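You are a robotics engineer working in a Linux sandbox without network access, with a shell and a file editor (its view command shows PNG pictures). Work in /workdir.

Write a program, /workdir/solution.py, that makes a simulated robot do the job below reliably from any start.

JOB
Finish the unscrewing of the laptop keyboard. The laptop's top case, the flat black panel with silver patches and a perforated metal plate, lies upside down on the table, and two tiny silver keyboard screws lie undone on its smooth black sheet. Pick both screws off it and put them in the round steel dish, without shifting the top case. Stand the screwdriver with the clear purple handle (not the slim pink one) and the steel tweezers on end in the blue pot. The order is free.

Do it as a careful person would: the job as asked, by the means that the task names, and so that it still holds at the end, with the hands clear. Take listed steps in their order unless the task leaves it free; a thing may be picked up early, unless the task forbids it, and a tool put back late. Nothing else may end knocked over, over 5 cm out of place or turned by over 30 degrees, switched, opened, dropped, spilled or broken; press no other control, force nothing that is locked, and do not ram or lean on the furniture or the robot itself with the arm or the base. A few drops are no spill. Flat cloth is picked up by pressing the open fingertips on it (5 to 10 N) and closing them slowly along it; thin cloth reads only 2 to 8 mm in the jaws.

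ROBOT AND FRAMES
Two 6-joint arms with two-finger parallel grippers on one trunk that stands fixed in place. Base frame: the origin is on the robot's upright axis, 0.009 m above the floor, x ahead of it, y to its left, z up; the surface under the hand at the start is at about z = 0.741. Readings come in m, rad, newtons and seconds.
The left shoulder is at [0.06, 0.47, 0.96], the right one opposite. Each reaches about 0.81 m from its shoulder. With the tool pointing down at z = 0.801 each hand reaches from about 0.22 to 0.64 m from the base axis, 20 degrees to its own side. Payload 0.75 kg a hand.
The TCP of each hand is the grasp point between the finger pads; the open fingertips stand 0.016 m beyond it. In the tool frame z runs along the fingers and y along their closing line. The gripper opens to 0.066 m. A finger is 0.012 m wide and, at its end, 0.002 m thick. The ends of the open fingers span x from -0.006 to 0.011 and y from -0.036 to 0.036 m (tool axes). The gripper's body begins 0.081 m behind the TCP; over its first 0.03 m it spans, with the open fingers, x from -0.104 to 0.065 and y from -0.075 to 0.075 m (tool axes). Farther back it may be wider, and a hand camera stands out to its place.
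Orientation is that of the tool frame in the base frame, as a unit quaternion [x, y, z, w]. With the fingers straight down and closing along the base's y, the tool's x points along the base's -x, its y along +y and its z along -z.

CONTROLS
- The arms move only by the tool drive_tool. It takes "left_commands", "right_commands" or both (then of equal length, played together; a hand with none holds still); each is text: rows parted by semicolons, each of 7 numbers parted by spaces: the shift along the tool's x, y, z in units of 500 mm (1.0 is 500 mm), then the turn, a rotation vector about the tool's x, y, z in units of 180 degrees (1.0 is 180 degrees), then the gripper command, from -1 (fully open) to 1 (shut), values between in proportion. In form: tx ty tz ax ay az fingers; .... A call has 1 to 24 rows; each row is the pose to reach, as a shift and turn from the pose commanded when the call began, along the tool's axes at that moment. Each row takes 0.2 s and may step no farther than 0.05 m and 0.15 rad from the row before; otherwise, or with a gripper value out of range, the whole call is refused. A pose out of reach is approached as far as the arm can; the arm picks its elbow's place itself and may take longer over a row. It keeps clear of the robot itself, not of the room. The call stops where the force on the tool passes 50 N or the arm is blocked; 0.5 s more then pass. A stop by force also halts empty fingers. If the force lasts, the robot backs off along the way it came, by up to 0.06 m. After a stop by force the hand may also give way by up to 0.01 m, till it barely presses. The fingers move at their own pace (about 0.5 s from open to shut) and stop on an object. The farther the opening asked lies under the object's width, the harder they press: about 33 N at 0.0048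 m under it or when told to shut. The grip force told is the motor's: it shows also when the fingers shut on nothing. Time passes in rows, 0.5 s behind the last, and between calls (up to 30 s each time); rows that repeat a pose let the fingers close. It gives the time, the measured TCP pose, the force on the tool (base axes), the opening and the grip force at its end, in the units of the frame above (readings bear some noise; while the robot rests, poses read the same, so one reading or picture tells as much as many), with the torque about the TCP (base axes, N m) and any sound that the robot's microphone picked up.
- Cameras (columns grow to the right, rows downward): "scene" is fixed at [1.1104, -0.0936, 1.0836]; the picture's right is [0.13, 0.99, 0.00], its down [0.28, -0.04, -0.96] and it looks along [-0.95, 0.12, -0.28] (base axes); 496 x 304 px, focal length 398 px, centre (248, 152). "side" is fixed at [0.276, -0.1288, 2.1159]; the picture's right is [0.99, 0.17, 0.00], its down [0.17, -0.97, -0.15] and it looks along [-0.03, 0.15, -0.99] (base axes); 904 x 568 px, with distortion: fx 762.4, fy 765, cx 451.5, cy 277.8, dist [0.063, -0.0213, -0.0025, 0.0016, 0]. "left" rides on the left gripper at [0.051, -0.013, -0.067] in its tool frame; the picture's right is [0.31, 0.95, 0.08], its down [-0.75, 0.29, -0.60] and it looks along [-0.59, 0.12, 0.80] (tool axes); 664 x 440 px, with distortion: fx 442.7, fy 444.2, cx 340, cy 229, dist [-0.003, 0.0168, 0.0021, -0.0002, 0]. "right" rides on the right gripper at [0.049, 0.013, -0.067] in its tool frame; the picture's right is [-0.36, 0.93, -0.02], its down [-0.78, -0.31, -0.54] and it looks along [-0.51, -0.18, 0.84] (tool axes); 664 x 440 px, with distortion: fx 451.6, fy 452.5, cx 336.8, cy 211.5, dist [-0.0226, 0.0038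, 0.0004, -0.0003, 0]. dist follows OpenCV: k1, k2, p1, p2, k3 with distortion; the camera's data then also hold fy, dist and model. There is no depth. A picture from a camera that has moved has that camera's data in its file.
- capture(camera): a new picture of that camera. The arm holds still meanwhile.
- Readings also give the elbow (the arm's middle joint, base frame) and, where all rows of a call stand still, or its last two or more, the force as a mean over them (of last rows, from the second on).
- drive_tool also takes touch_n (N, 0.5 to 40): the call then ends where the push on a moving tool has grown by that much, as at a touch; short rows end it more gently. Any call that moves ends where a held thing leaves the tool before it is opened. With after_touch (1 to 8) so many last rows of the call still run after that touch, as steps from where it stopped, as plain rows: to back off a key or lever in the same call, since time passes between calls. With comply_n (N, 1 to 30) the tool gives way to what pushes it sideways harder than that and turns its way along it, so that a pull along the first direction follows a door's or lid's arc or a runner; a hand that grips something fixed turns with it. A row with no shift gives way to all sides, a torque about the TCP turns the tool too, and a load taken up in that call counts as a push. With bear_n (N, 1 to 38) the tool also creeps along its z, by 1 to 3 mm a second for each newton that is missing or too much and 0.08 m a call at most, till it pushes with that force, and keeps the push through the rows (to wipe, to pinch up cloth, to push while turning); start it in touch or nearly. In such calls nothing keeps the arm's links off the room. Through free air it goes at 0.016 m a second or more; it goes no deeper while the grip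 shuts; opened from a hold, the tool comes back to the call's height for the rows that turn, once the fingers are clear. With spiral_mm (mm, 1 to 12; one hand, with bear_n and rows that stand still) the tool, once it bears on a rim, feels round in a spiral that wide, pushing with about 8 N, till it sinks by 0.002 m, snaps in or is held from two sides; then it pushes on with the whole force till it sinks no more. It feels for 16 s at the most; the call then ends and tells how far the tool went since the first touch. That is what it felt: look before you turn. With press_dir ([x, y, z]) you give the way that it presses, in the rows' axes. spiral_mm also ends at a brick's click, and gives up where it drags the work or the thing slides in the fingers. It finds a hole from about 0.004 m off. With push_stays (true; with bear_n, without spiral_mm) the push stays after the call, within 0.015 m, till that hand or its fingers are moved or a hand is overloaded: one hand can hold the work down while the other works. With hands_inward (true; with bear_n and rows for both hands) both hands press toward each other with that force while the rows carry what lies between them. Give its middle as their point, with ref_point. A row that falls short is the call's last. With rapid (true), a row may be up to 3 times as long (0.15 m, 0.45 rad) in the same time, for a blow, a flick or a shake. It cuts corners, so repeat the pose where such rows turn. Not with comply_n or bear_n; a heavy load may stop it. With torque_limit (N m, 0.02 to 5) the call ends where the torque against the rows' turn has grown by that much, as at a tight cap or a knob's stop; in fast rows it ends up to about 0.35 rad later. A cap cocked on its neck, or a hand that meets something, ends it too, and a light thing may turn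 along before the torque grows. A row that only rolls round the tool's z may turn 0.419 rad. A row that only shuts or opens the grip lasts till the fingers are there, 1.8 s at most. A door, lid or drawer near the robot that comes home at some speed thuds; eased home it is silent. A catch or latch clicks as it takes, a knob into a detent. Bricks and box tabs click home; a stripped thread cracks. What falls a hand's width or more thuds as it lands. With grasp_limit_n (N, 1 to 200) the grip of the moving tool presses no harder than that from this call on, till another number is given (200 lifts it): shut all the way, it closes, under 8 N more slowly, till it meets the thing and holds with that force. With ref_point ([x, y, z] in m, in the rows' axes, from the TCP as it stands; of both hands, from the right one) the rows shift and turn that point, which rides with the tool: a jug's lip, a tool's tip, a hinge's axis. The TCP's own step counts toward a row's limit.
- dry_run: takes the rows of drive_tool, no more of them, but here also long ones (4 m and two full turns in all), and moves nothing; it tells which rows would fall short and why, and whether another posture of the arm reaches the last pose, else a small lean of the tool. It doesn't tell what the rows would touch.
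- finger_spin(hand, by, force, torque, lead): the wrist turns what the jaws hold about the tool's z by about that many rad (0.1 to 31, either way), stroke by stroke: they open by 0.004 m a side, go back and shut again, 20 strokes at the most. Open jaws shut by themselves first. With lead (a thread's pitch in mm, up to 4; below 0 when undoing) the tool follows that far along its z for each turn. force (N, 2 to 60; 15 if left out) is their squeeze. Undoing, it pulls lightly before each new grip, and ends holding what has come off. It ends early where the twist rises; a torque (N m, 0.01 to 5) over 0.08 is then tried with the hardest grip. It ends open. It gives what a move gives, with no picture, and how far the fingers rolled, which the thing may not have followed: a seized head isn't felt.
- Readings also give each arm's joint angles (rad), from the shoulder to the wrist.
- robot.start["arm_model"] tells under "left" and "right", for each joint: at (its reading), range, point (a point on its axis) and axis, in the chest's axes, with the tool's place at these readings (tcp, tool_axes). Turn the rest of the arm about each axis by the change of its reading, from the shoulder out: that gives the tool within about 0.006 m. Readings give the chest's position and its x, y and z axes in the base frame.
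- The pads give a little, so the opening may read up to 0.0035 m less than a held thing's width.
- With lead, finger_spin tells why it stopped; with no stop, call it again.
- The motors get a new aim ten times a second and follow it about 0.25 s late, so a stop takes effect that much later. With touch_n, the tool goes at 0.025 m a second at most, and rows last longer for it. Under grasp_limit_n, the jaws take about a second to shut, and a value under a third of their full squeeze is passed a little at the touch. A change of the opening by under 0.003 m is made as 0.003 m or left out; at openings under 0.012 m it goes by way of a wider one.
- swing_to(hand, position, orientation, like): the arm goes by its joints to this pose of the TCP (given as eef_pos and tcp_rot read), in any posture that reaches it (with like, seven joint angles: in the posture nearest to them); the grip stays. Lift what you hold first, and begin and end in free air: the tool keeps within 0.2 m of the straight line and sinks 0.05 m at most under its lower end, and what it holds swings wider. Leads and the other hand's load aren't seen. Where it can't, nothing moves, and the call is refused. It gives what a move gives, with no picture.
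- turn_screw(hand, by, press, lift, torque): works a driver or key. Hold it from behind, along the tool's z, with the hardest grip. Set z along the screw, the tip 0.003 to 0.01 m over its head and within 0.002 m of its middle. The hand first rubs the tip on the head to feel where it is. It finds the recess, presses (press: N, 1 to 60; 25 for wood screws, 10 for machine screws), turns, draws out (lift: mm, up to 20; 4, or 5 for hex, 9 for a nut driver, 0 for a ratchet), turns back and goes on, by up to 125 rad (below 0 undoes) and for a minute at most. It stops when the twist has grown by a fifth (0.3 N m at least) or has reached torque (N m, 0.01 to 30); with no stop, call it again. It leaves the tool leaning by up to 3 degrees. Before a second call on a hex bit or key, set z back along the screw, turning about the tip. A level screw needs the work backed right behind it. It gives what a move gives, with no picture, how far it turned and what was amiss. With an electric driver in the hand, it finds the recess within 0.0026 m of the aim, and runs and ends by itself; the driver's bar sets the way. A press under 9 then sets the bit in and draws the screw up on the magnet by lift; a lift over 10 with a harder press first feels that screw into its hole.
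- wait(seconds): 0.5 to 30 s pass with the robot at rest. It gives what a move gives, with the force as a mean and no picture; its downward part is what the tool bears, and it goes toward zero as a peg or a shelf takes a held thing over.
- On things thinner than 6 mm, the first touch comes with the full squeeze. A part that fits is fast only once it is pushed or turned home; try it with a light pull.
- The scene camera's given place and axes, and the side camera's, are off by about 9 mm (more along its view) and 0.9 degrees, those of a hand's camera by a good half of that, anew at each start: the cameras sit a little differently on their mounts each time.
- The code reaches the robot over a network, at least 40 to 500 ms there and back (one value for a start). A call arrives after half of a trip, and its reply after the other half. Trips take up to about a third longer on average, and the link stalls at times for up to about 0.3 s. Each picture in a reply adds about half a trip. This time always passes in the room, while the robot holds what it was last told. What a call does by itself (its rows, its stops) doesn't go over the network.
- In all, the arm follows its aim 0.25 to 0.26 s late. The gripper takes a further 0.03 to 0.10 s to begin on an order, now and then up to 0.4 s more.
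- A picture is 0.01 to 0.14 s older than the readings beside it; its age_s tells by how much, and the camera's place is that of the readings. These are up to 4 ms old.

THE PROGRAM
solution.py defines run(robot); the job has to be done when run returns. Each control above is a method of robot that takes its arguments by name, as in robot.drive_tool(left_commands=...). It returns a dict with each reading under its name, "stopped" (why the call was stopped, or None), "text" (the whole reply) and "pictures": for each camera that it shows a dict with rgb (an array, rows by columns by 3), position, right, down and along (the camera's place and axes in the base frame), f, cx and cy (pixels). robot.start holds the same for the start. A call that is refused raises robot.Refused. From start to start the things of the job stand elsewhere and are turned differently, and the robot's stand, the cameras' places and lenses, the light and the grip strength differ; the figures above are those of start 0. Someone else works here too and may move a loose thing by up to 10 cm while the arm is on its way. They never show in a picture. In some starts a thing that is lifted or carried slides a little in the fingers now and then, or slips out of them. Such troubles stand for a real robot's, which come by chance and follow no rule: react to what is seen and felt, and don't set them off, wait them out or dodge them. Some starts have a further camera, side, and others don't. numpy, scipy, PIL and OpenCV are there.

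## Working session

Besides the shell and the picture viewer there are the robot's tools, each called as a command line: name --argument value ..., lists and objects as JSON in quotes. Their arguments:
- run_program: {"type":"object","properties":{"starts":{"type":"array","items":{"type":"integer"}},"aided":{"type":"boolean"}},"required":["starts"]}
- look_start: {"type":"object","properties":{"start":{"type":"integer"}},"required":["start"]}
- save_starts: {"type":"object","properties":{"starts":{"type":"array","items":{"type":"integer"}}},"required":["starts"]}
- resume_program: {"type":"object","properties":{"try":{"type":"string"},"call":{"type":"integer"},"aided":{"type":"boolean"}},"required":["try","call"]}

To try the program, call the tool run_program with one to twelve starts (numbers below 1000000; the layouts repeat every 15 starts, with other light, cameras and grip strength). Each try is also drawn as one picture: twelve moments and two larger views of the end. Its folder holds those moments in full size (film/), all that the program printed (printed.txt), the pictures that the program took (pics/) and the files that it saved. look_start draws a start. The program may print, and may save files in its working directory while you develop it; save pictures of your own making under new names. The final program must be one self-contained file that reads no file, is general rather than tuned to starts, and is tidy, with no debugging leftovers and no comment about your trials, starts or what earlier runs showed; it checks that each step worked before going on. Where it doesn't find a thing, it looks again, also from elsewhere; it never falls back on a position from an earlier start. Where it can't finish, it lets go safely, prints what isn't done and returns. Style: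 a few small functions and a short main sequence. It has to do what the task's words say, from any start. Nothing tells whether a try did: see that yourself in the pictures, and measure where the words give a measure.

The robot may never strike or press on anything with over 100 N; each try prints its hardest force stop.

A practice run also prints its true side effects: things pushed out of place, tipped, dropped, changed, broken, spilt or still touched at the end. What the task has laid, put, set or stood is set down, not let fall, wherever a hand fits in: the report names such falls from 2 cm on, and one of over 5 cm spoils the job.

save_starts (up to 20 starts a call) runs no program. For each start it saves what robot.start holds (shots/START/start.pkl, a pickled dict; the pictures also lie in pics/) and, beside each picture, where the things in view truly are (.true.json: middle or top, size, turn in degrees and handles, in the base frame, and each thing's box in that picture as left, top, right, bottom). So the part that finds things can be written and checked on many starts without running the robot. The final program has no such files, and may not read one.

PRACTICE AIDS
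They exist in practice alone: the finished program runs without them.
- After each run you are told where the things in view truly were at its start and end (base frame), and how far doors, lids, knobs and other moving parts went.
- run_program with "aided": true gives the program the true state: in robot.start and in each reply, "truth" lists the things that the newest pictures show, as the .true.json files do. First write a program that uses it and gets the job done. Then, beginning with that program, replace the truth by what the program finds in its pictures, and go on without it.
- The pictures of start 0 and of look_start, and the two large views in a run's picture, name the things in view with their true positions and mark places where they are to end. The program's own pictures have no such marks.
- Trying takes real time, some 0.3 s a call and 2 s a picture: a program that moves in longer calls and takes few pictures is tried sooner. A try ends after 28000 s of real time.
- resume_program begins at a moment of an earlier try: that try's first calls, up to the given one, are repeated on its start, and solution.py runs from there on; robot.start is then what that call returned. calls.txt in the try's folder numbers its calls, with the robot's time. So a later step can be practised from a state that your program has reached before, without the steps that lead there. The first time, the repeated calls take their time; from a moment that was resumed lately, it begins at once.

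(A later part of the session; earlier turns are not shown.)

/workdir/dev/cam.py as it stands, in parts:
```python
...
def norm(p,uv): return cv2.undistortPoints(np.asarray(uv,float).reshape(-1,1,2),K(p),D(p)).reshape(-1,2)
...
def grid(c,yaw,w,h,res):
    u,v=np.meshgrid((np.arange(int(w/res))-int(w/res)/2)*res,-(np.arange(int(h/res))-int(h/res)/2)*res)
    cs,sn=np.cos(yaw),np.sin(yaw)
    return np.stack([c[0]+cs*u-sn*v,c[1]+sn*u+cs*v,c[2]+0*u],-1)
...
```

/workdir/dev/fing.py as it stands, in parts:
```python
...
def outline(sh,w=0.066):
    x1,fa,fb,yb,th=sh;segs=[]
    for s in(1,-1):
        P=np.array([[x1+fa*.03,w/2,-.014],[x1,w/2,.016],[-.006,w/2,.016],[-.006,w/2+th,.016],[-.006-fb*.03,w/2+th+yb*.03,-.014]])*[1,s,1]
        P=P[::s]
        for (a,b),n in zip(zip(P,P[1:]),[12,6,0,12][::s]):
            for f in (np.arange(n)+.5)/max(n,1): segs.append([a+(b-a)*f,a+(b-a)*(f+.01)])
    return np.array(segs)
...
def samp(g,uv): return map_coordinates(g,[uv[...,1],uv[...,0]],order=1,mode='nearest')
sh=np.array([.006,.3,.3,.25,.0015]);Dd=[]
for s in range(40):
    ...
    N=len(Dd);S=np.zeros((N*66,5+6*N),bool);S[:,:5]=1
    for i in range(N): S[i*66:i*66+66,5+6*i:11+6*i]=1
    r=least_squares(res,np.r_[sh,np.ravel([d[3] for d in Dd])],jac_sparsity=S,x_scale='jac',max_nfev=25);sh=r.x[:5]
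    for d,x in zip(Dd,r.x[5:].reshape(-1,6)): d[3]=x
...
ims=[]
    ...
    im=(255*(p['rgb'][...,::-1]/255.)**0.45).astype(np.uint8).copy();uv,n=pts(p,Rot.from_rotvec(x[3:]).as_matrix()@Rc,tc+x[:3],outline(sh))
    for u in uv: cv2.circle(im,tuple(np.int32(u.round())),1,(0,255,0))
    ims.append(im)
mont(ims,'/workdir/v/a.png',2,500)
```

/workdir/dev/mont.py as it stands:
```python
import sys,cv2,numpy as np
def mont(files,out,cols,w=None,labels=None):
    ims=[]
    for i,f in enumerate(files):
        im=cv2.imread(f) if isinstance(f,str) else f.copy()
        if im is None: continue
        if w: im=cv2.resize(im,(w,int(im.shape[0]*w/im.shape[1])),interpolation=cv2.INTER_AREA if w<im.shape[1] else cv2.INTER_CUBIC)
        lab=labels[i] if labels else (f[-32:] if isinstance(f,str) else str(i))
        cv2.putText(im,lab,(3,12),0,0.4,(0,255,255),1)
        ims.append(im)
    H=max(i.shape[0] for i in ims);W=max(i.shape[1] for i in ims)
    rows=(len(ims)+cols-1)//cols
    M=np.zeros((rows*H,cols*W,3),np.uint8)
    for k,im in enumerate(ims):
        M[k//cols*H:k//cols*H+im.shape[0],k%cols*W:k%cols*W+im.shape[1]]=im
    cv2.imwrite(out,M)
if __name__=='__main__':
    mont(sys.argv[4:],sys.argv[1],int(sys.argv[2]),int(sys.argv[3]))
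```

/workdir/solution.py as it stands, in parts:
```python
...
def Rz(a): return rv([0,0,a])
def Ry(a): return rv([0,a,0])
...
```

```bash
cd /workdir; python3 - <<'E'
s=open('dev/fing.py').read()
s=s.replace("[[x1+fa*.03,w/2,-.014],[x1,w/2,.016],[-.006,w/2,.016],[-.006,w/2+th,.016],[-.006-fb*.03,w/2+th+yb*.03,-.014]]","[[x1+fa*.03,w/2+th+yb*.03,-.014],[x1,w/2+th,.016],[x1,w/2,.016],[-.006,w/2,.016],[-.006-fb*.03,w/2,-.014]]").replace("[12,6,0,12]","[12,0,6,12]").replace("sh=np.array([.006,.3,.3,.25,.0015])","sh=np.array([.006,.3,.15,.25,.0015])")
open('dev/fing.py','w').write(s)
E
time python3 dev/fing.py 2>&1 | tail -12
```

```text
[-0.59 -0.58 -0.58 -0.58 -0.57 -0.56 -0.55 -0.55 -0.55 -0.54 -0.53 -0.53 -0.52 -0.52 -0.52 -0.51 -0.5  -0.5  -0.49 -0.49 -0.48 -0.48 -0.48 -0.48 -0.48 -0.48 -0.47 -0.47
 -0.47 -0.46 -0.46 -0.45 -0.45 -0.45 -0.44 -0.44 -0.43 -0.43 -0.43 -0.43 -0.43 -0.43 -0.42 -0.42 -0.41 -0.41 -0.41 -0.41 -0.41 -0.4  -0.4  -0.4  -0.4  -0.39 -0.38 -0.38
 -0.38 -0.38 -0.38 -0.37 -0.37 -0.37 -0.35 -0.35 -0.35 -0.35 -0.34 -0.34 -0.33 -0.33 -0.33 -0.33 -0.32 -0.3  -0.3  -0.29 -0.29 -0.26 -0.23 -0.22]
[ 0.0053  0.2526  0.169   0.3037 -0.0021] 0.2791545045356099
[ 0.0051  0.2475  0.1681  0.3242 -0.0019] 0.28981702037014667
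[ 0.0051  0.2469  0.1684  0.3253 -0.0019] 0.2749159761474861
[ 0.0051  0.2477  0.1687  0.3235 -0.0019] 0.26718167203794096
left 34 [-1.9  0.8 -0.1 14.6  0.6 -1.6] [3.4 2.8 5.1 5.5 6.1 7.3] [10.   6.3 11.9 25.3 15.6 18.5]
right 30 [ -3.8  -1.8  -0.8 -18.1  -2.3  -0.8] [3.7 3.9 4.3 7.3 6.8 5. ] [10.8 12.4 11.8 30.9 13.6 13.5]
real	0m13.317s
user	0m12.876s
sys	0m0.254s
```

```bash
cd /workdir; python3 - <<'E'
s=open('dev/fing.py').read()
s=s.replace("x1,fa,fb,yb,th=sh","x1,fa,fb,yb,th,yi,x0,x2=sh").replace("[x1,w/2,.016],[-.006,w/2,.016],[-.006-fb*.03,w/2,-.014]]","[x2,w/2,.016],[x0,w/2,.016],[x0-fb*.03,w/2+yi*.03,-.014]]").replace("sh=np.array([.006,.3,.15,.25,.0015])","sh=np.array([.008,.25,.17,.3,.001,0.05,-.003,.008])").replace("X[:5]","np.r_[X[:7],X[0]]").replace("X[5:]","X[8:]").replace("5+6*N","8+6*N").replace("S[:,:5]","S[:,:8]").replace("5+6*i:11+6*i","8+6*i:14+6*i").replace("sh=r.x[:5]","sh=np.r_[r.x[:7],r.x[0]]").replace("r.x[5:]","r.x[8:]").replace("max_nfev=25","max_nfev=60")
s=s.replace("    ims.append(im)","""    for k in (15,45):
        c=np.int32(uv[k]);z=cv2.resize(cv2.getRectSubPix(im,(100,120),(int(c[0]),int(c[1])+20)),None,fx=4,fy=4,interpolation=cv2.INTER_CUBIC)
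        for u in uv: cv2.circle(z,tuple(np.int32((u-c+[50,40])*4)),2,(0,255,0))
        ims.append(z)""").replace("    for u in uv: cv2.circle(im,tuple(np.int32(u.round())),1,(0,255,0))\n","").replace("a.png',2,500","a.png',4,400")
open('dev/fing.py','w').write(s)
E
time python3 dev/fing.py 2>&1 | tail -12
```

```text
[-0.69 -0.68 -0.67 -0.65 -0.65 -0.64 -0.64 -0.63 -0.62 -0.62 -0.61 -0.61 -0.61 -0.61 -0.6  -0.6  -0.6  -0.58 -0.57 -0.57 -0.55 -0.55 -0.55 -0.55 -0.55 -0.54 -0.54 -0.54
 -0.54 -0.54 -0.53 -0.53 -0.52 -0.52 -0.51 -0.51 -0.51 -0.5  -0.49 -0.49 -0.49 -0.48 -0.48 -0.48 -0.48 -0.48 -0.47 -0.47 -0.47 -0.47 -0.46 -0.45 -0.45 -0.44 -0.44 -0.43
 -0.43 -0.43 -0.42 -0.41 -0.41 -0.41 -0.41 -0.38 -0.38 -0.37 -0.37 -0.37 -0.37 -0.37 -0.36 -0.36 -0.35 -0.34 -0.34 -0.32 -0.31 -0.3  -0.29 -0.29]
[ 0.007   0.2065  0.3451  0.4232  0.0021  0.0915 -0.0028  0.007 ] 0.18955070385644926
[ 0.0069  0.2066  0.3483  0.4255  0.0021  0.0929 -0.0028  0.0069] 0.20113219879194233
[ 0.0069  0.207   0.3489  0.4241  0.0022  0.0934 -0.0028  0.0069] 0.2240477614121476
[ 0.0069  0.207   0.3496  0.4246  0.0022  0.0937 -0.0028  0.0069] 0.2280392185660996
left 34 [ 1.  -0.3  0.7 -1.4  0.3  0.8] [4.1 2.8 5.3 3.4 4.3 9.7] [ 8.6  8.1 12.3  8.5 11.7 25.1]
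right 39 [-0.8 -0.3 -0.5 -0.1 -0.4 -0. ] [4.1 3.8 4.5 3.6 4.6 5.5] [10.  12.  11.1  8.1 11.9 11.5]
real	0m20.586s
user	0m20.302s
sys	0m0.264s
```

View /workdir/v/a.png

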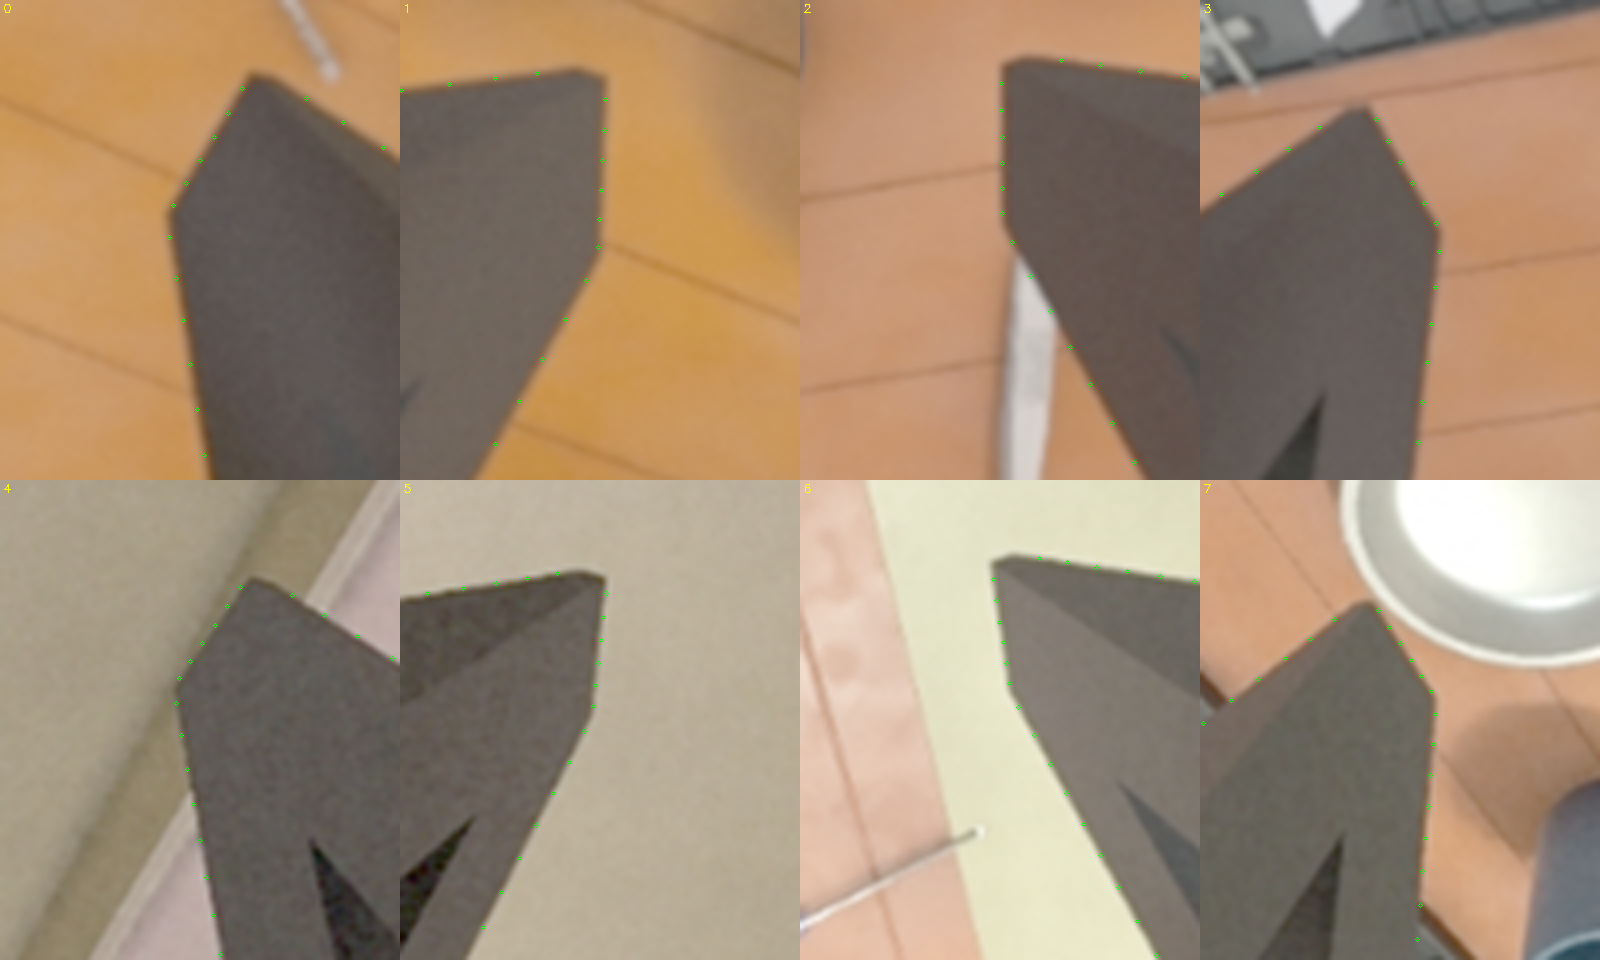

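```bash
cd /workdir
mkdir -p parts; cat > parts/a_kin.py <<'E'
import cv2
import numpy as np
from scipy.ndimage import map_coordinates
from scipy.optimize import least_squares, minimize
from scipy.spatial.transform import Rotation

X, Y, Z = np.eye(3)
DOWN = np.diag([-1.0, 1.0, -1.0])

UPPER_ARM, FOREARM, HAND = np.array([0.0595, 0.0, 0.3]), 0.3, 0.2
LOWEST = np.array([-3.0, -1.5, 0.06, -3.0, -1.78, -3.0])
HIGHEST = np.array([3.0, 1.2, 3.0, 3.0, 2.15, 3.0])
TIP = np.array([0.002, 0.0, 0.016])


def turn(axis, angle):
    """Rotation matrices about an axis, for one angle or an array of them."""
    vectors = np.asarray(angle, float)[..., None] * axis
    return Rotation.from_rotvec(vectors.reshape(-1, 3)).as_matrix().reshape(vectors.shape + (3,))


def level(angle):
    return np.stack([np.cos(angle), np.sin(angle), np.zeros_like(angle)], -1)


def choices(*values):
    """Every combination of the values, as one flat array for each."""
    return [grid.ravel() for grid in np.meshgrid(*values, indexing="ij")]


def forward(shoulder, q):
    upper = turn(Z, q[0]) @ turn(Y, q[1])
    fore = upper @ turn(Y, q[2])
    tool = fore @ turn(Z, q[3]) @ turn(Y, q[4]) @ turn(Z, q[5])
    return shoulder + upper @ UPPER_ARM + FOREARM * fore[:, 2] + HAND * tool[:, 2], tool


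def inverse(shoulder, position, rotation, flip=1):
    """Joint angles for tool poses, NaN where they are out of reach."""
    x, y, z = np.moveaxis(position - HAND * rotation[..., 2] - shoulder, -1, 0)
    upper, crook = np.linalg.norm(UPPER_ARM), np.arctan2(UPPER_ARM[0], UPPER_ARM[2])
    cosine = (x * x + y * y + z * z - upper**2 - FOREARM**2) / (2 * upper * FOREARM)
    bend = np.arccos(np.where(abs(cosine) <= 1, cosine, np.nan))
    waist = np.arctan2(y, x)
    lift = np.arctan2(np.hypot(x, y), z) - np.arctan2(FOREARM * np.sin(bend), upper + FOREARM * cosine) - crook
    wrist = turn(Y, -np.nan_to_num(lift + bend + crook)) @ turn(Z, -waist) @ rotation
    return np.stack([waist, lift, bend + crook,
                     np.arctan2(flip * wrist[..., 1, 2], flip * wrist[..., 0, 2]),
                     flip * np.arccos(np.clip(wrist[..., 2, 2], -1, 1)),
                     np.arctan2(flip * wrist[..., 2, 1], -flip * wrist[..., 2, 0])], -1)
E
cat > dev/wrap.py <<'E'


# ---- development wrapper ----
import pickle as _pickle, traceback as _tb
np.set_printoptions(precision=4, suppress=True, linewidth=170)
class _Rec:
    def __init__(s, robot):
        s._r = robot; s.start = robot.start; s.Refused = robot.Refused; s.log = []; s.T = {}; s.screws = []; s.t = 0; s.keep('start', {}, robot.start)
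    def keep(s, n, kw, r):
        c = dict(r); c['pictures'] = {k: dict(p, rgb=None) for k, p in r.get('pictures', {}).items()}
        for k, p in r.get('pictures', {}).items(): c['pictures'][k]['png'] = cv2.imencode('.png', p['rgb'])[1].tobytes()
        s.log.append((n, kw, c)); s.t = r.get('t', s.t)
        for t in r.get('truth', []): s.T[t['name']] = t
        s.screws = [t for t in r.get('truth', []) if t['name'] == 'keyboard screw'] or s.screws
    def __getattr__(s, n):
        def f(**kw):
            try: r = getattr(s._r, n)(**kw)
            except s.Refused as e:
                print('REFUSED', n, str(e)[:300]); raise
            s.keep(n, kw, r)
            if r.get('stopped'): print('STOPPED', len(s.log) - 1, r['stopped'])
            return r
        return f
_run = run
def run(robot):
    global REC
    REC = _Rec(robot)
    try: _run(REC)
    except Exception: print(_tb.format_exc())
    finally: _pickle.dump(REC.log, open('log.pkl', 'wb'))
    print(' \n' * 1500)
E
cat > dev/e3.py <<'E'

class Arm:
    def __init__(s,robot,name):
        s.robot,s.name=robot,name;m=-1 if name=='left' else 1
        s.signs=np.array([m,1,1,m,1,m]);s.shoulder=np.array([.06,-.47*m,.96]);s.read(robot.start)
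    def read(s,r): s.q=np.delete(r[s.name+'_joint angles'],2)*s.signs
    def swing(s,q):
        p,R=forward(s.shoulder,q)
        try: s.robot.swing_to(hand=s.name,position=p.tolist(),orientation=Rotation.from_matrix(R).as_quat().tolist(),like=np.insert(q*s.signs,2,0).tolist())
        except s.robot.Refused: return False
        s.read(s.robot.wait(seconds=0.7));return True
    def snap(s): return s.robot.capture(camera=s.name)['pictures'][s.name]
PARK=np.array([0,-0.5,1.9,0,1.7,0])
def table_points(p):
    im=cv2.GaussianBlur(p['rgb'],(0,0),2)[4::8,4::8].astype(float);v,u=np.nonzero((im[...,0]>1.5*im[...,1])&(im[...,0]>2*im[...,2])&(im[...,0]>40))
    d=p['along']+np.outer((u*8+4-p['cx'])/p['f'],p['right'])+np.outer((v*8+4-p['cy'])/p['f'],p['down']);d=d[d[:,2]<-.05]
    return p['position']+d*((0.75-p['position'][2])/d[:,2:])
def run(robot):
    arms=[Arm(robot,n) for n in('left','right')];rng=np.random.default_rng(int(robot.start['left_eef_pos'][0]*1e4))
    W=table_points(robot.start['pictures']['scene'])
    for a in arms: a.swing(PARK)
    for c in ('scene','side'): robot.capture(camera=c)
    for a in arms:
        k=0
        for az in np.radians(np.arange(-140,81,16))*a.signs[0]:
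            if (np.linalg.norm((W-a.shoulder-0.5*level(az))[:,:2],axis=1)<0.15).sum()<2: continue
            q=[[az,-0.1,1.5,0.35,2.05,0.3],[az,0.25,1.1,0,1.9,0],[az,-0.1,1.5,-0.35,2.05,-0.3],[az,0.25,1.1,0,1.9,0]][k%4];k+=1
            if a.swing(np.array(q)): a.snap()
        print(a.name,k);a.swing(PARK)
    robot.log.append(('mark',{},{}))
    for a in arms:
        for n in ('laptop top case','steel screw dish','blue tool pot','clear purple screwdriver','steel tweezers'):
            if n not in robot.T: print('missing',n);continue
            c=np.array(robot.T[n]['centre'])
            if n[0]=='l': c=c+level(np.radians(robot.T[n]['yaw']-90))*0.05-level(np.radians(robot.T[n]['yaw']))*0.03
            if np.linalg.norm((c-a.shoulder)[:2])>0.75: continue
            for dist in (0.28,0.24,0.2):
                tilt,az,spin=choices([0,.2,.4,.6,.8],np.arange(12)*np.pi/6,np.arange(12)*np.pi/6)
                V=turn(Z,az)@turn(Y,tilt)@turn(Z,spin-az)@DOWN;R=V@turn(Y,0.42);P=c-(dist+0.04*(n[0]=='b'))*V[:,:,2]-R@[.05,0,-.066]
                q=inverse(a.shoulder,P,R);ok=((q>LOWEST)&(q<HIGHEST)).all(1)&(P[:,2]>0.865)&((P[:,0]>0.25)|(abs(P[:,1])>0.68))
                if not ok.any(): print('no view',a.name,n,dist);continue
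                cost=tilt+rng.random(len(q))*3+0.1*abs(q[:,5]);i=np.argmin(np.where(ok,cost,99))
                if a.swing(q[i]): a.snap();robot.log[-1][1]['aim']=n
        a.swing(PARK)
E
cat parts/a_kin.py dev/e3.py dev/wrap.py > solution.py; python3 - <<'E'
exec(open('/workdir/parts/a_kin.py').read())
for q in ([0,-0.1,1.5,0.35,2.05,0.3],[0,0.25,1.1,0,1.9,0],[0,-0.5,1.9,0,1.7,0]):
    p,R=forward(np.array([0,0,.96]),np.array(q));print(p.round(3),(R@[-.57,0,.82]).round(2),inverse(np.array([0,0,.96]),p,R).round(3))
E
```

```text
[0.262 0.061 1.135] [ 0.27  0.18 -0.95] [ 0.   -0.1   1.5   0.35  2.05  0.3 ]
[0.403 0.    1.103] [ 0.48  0.   -0.88] [0.   0.25 1.1  0.   1.9  0.  ]
[0.212 0.    1.103] [ 0.6  0.  -0.8] [ 0.  -0.5  1.9  0.   1.7  0. ]
```

run_program --starts '[28,6]' --aided true

```text
start 28: the program ran to its end; ended at 133 s after 116 calls; force stops 0; side effects: none; picture: runs/005_start28/film.png
truly, at the start (base frame, m): steel screw dish middle [0.445, 0.067, 0.762], turned -79.0 degrees; clear purple screwdriver middle [0.461, 0.203, 0.756], turned 129.0 degrees; blue tool pot middle [0.62, 0.166, 0.793], turned 119.0 degrees; steel tweezers middle [0.599, -0.158, 0.751], turned 100.0 degrees; old laptop keyboard middle [0.406, -0.196, 0.754], turned -97.0 degrees; laptop top case middle [0.413, -0.195, 0.755], turned -97.0 degrees; touchpad ribbon fold middle [0.475, -0.134, 0.761], turned to -0.0 degrees (shut 0.0, open 80.0); touchpad ribbon end middle [0.49, -0.117, 0.766], turned to -0.0 degrees (shut 0.0, open 80.0); silver foil tape middle [0.436, -0.22, 0.757], turned to -0.0 degrees (shut 0.0, open 150.0); touchpad ribbon root middle [0.482, -0.161, 0.759], turned to -0.5 degrees (shut 0.0, open 80.0); keyboard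 ribbon root middle [0.477, -0.193, 0.762], turned to -1.8 degrees (shut 0.0, open 80.0); keyboard ribbon fold middle [0.488, -0.193, 0.767], turned to -1.6 degrees (shut 0.0, open 80.0); keyboard ribbon end middle [0.503, -0.192, 0.772], turned to -0.0 degrees (shut 0.0, open 80.0); right laptop speaker middle [0.712, 0.113, 0.758], turned -90.0 degrees; left laptop speaker middle [0.719, 0.233, 0.758], turned -90.0 degrees
truly, at the end (base frame, m): steel screw dish middle [0.445, 0.067, 0.762], turned -79.0 degrees; clear purple screwdriver middle [0.461, 0.203, 0.756], turned 129.0 degrees; blue tool pot middle [0.62, 0.166, 0.793], turned 119.0 degrees; steel tweezers middle [0.599, -0.158, 0.751], turned 100.0 degrees
truly, parts that move: touchpad ribbon fold turns from 0 (shut) to 80 (open) degrees: -0 at the start, -0 to -0 on the way, -0 at the end; touchpad ribbon end turns from 0 (shut) to 80 (open) degrees: -0 at the start, -0 to -0 on the way, -0 at the end; silver foil tape turns from 0 (shut) to 150 (open) degrees: -0 at the start, -0 to -0 on the way, -0 at the end; touchpad ribbon root turns from 0 (shut) to 80 (open) degrees: -0.5 at the start, -0.5 to -0.5 on the way, -0.5 at the end; keyboard ribbon root turns from 0 (shut) to 80 (open) degrees: -1.8 at the start, -1.8 to -1.8 on the way, -1.8 at the end; keyboard ribbon fold turns from 0 (shut) to 80 (open) degrees: -1.6 at the start, -1.6 to -1.6 on the way, -1.6 at the end; keyboard ribbon end turns from 0 (shut) to 80 (open) degrees: -0 at the start, -0 to -0 on the way, -0 at the end; tweezer leaf turns from 0 (shut) to 3 (open) degrees: -0 at the start, -0 to -0 on the way, -0 at the end

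start 6: the program ran to its end; ended at 105 s after 89 calls; force stops 0; side effects: none; picture: runs/005_start6/film.png
truly, at the start (base frame, m): steel screw dish middle [0.469, -0.595, 0.769], turned -99.0 degrees; clear purple screwdriver middle [0.726, -0.58, 0.763], turned -21.0 degrees; blue tool pot middle [0.511, -0.768, 0.801], turned 94.0 degrees
truly, at the end (base frame, m): keyboard screw middle [0.243, -0.737, 0.765], turned 30.0 degrees; steel screw dish middle [0.469, -0.595, 0.769], turned -99.0 degrees; clear purple screwdriver middle [0.726, -0.58, 0.763], turned -21.0 degrees; blue tool pot middle [0.511, -0.768, 0.801], turned 94.0 degrees
truly, parts that move: silver foil tape turns from 0 (shut) to 150 (open) degrees: -0 at the start, -0 to -0 on the way, -0 at the end; keyboard ribbon end turns from 0 (shut) to 80 (open) degrees: -0 at the start, -0 to -0 on the way, -0 at the end; keyboard ribbon fold turns from 0 (shut) to 80 (open) degrees: -1.6 at the start, -1.6 to -1.6 on the way, -1.6 at the end; keyboard ribbon root turns from 0 (shut) to 80 (open) degrees: -1.8 at the start, -1.8 to -1.8 on the way, -1.8 at the end; touchpad ribbon root turns from 0 (shut) to 80 (open) degrees: -0.5 at the start, -0.5 to -0.5 on the way, -0.5 at the end; touchpad ribbon fold turns from 0 (shut) to 80 (open) degrees: -0 at the start, -0 to -0 on the way, -0 at the end; tweezer leaf turns from 0 (shut) to 3 (open) degrees: -0 at the start, -0 to -0 on the way, -0 at the end; touchpad ribbon end turns from 0 (shut) to 80 (open) degrees: -0 at the start, -0 to -0 on the way, -0 at the end
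```

```bash
cd /workdir; grep -v '^ *$' runs/005_*/printed.txt | cut -c1-330; cat > dev/logs.py <<'E'
import pickle,cv2,numpy as np
def load(run,pics=True):
    L=pickle.load(open(f'/workdir/runs/{run}/log.pkl','rb'));last=None
    for n,kw,r in L:
        if 't' in r: last=r
        r['last']=last
        for p in r.get('pictures',{}).values():
            if pics: p['rgb']=cv2.imdecode(np.frombuffer(p['png'],np.uint8),1)
            del p['png']
    return L
def truth(L):
    T={};S=[]
    for n,kw,r in L:
        for t in r.get('truth',[]):
            T.setdefault(t['name'],t)
            if t['name']=='keyboard screw' and all(np.linalg.norm(np.subtract(t['centre'],s))>.003 for s in S): S.append(t['centre'])
    return T,S
E
python3 - <<'E'
import sys;sys.path.insert(0,'/workdir/dev')
from logs import *;from mont import mont
L=load('005_start28')
mont([r['pictures'][kw['camera']]['rgb'][...,::-1] for n,kw,r in L if n=='capture' and kw['camera'] in('left','right')],'/workdir/v/a.png',6,300)
E
```

```text
runs/005_start28/printed.txt:left 7
runs/005_start28/printed.txt:right 6
runs/005_start6/printed.txt:left 0
runs/005_start6/printed.txt:right 10
```

View /workdir/v/a.png

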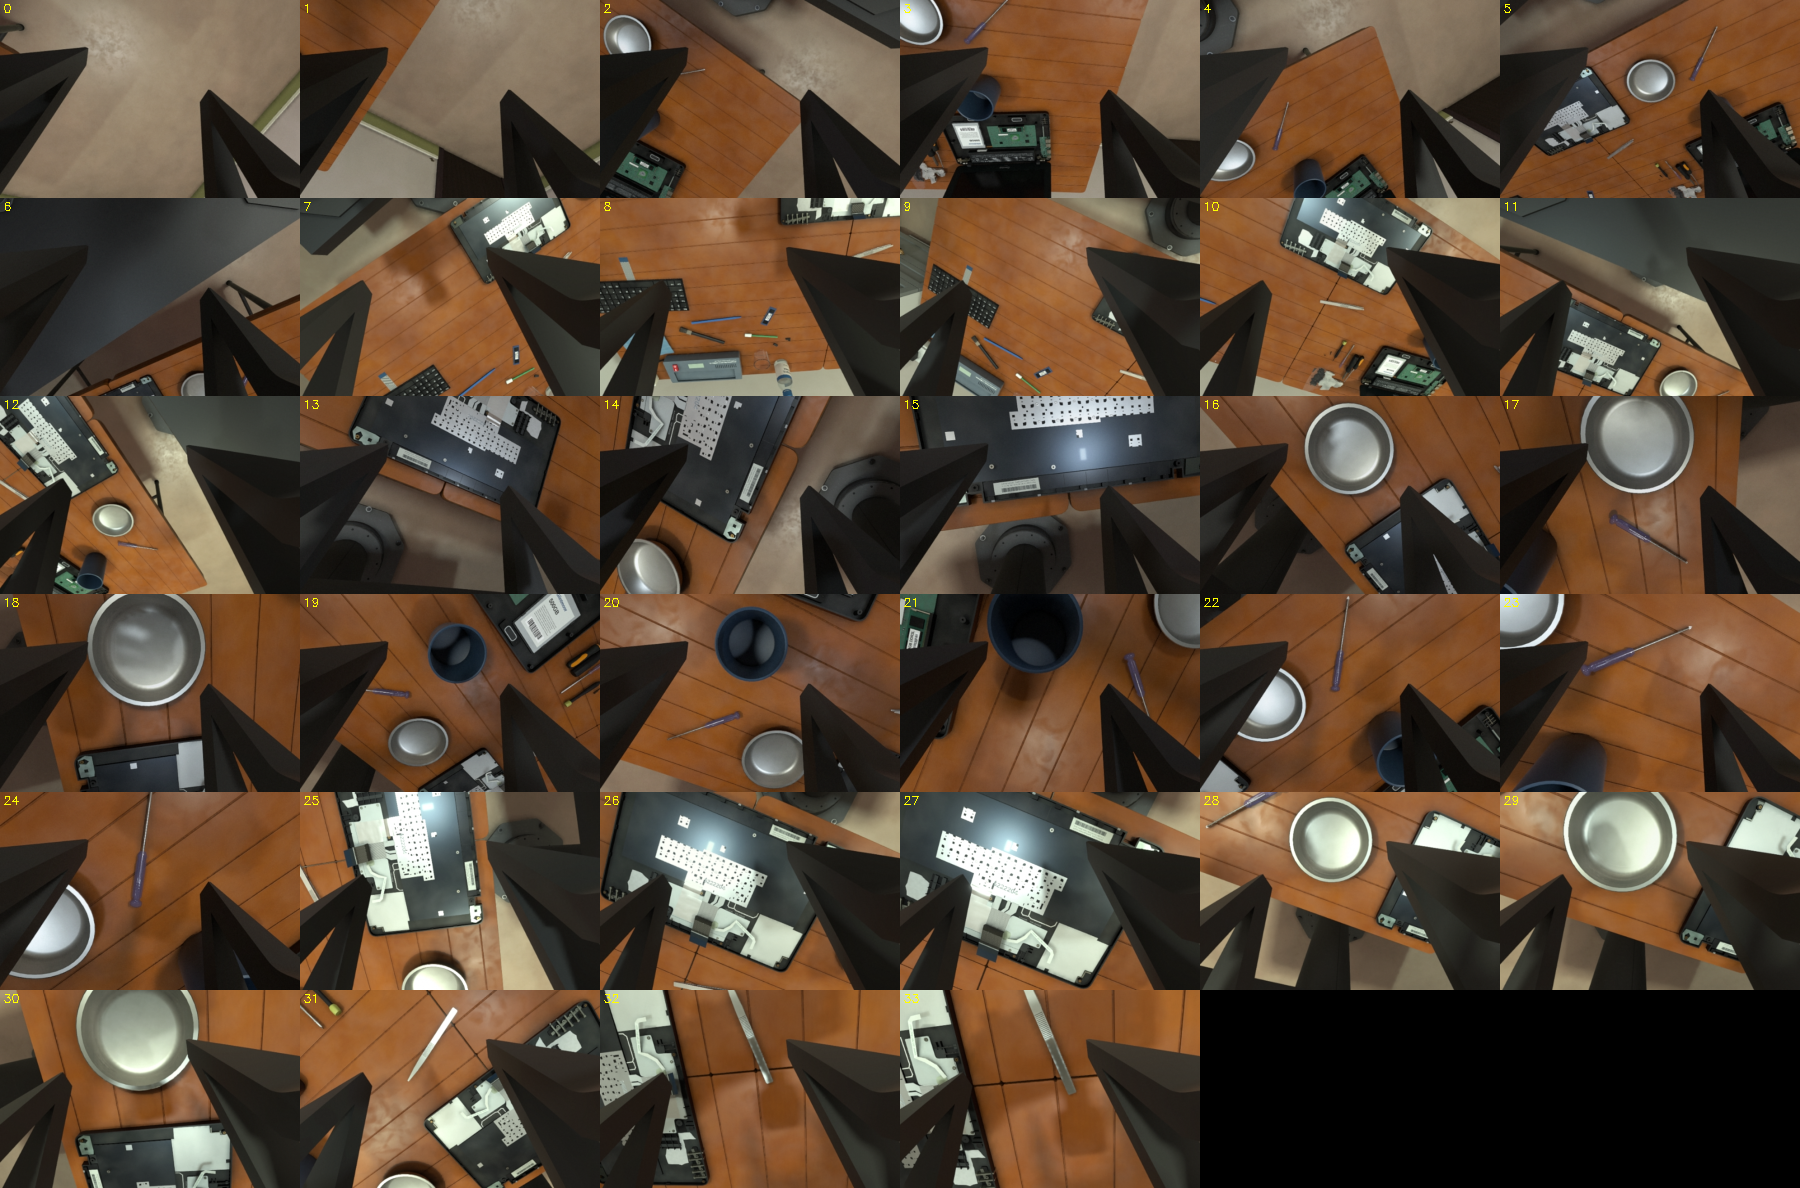

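```bash
cd /workdir; sed -i 's/q=\[\[az,-0.1,1.5,0.35.*k+=1/q=[[az,-0.1,1.5,0,2.05,0],[az,0.3,1.05,0,2.0,0]][k%2];k+=1/; s/turn(Y,0.42)/turn(Y,0.56)/; s/np.arange(-140,81,16)/np.arange(-140,81,14)/' dev/e3.py; cat parts/a_kin.py dev/e3.py dev/wrap.py > solution.py
```

```text
(no output)
```

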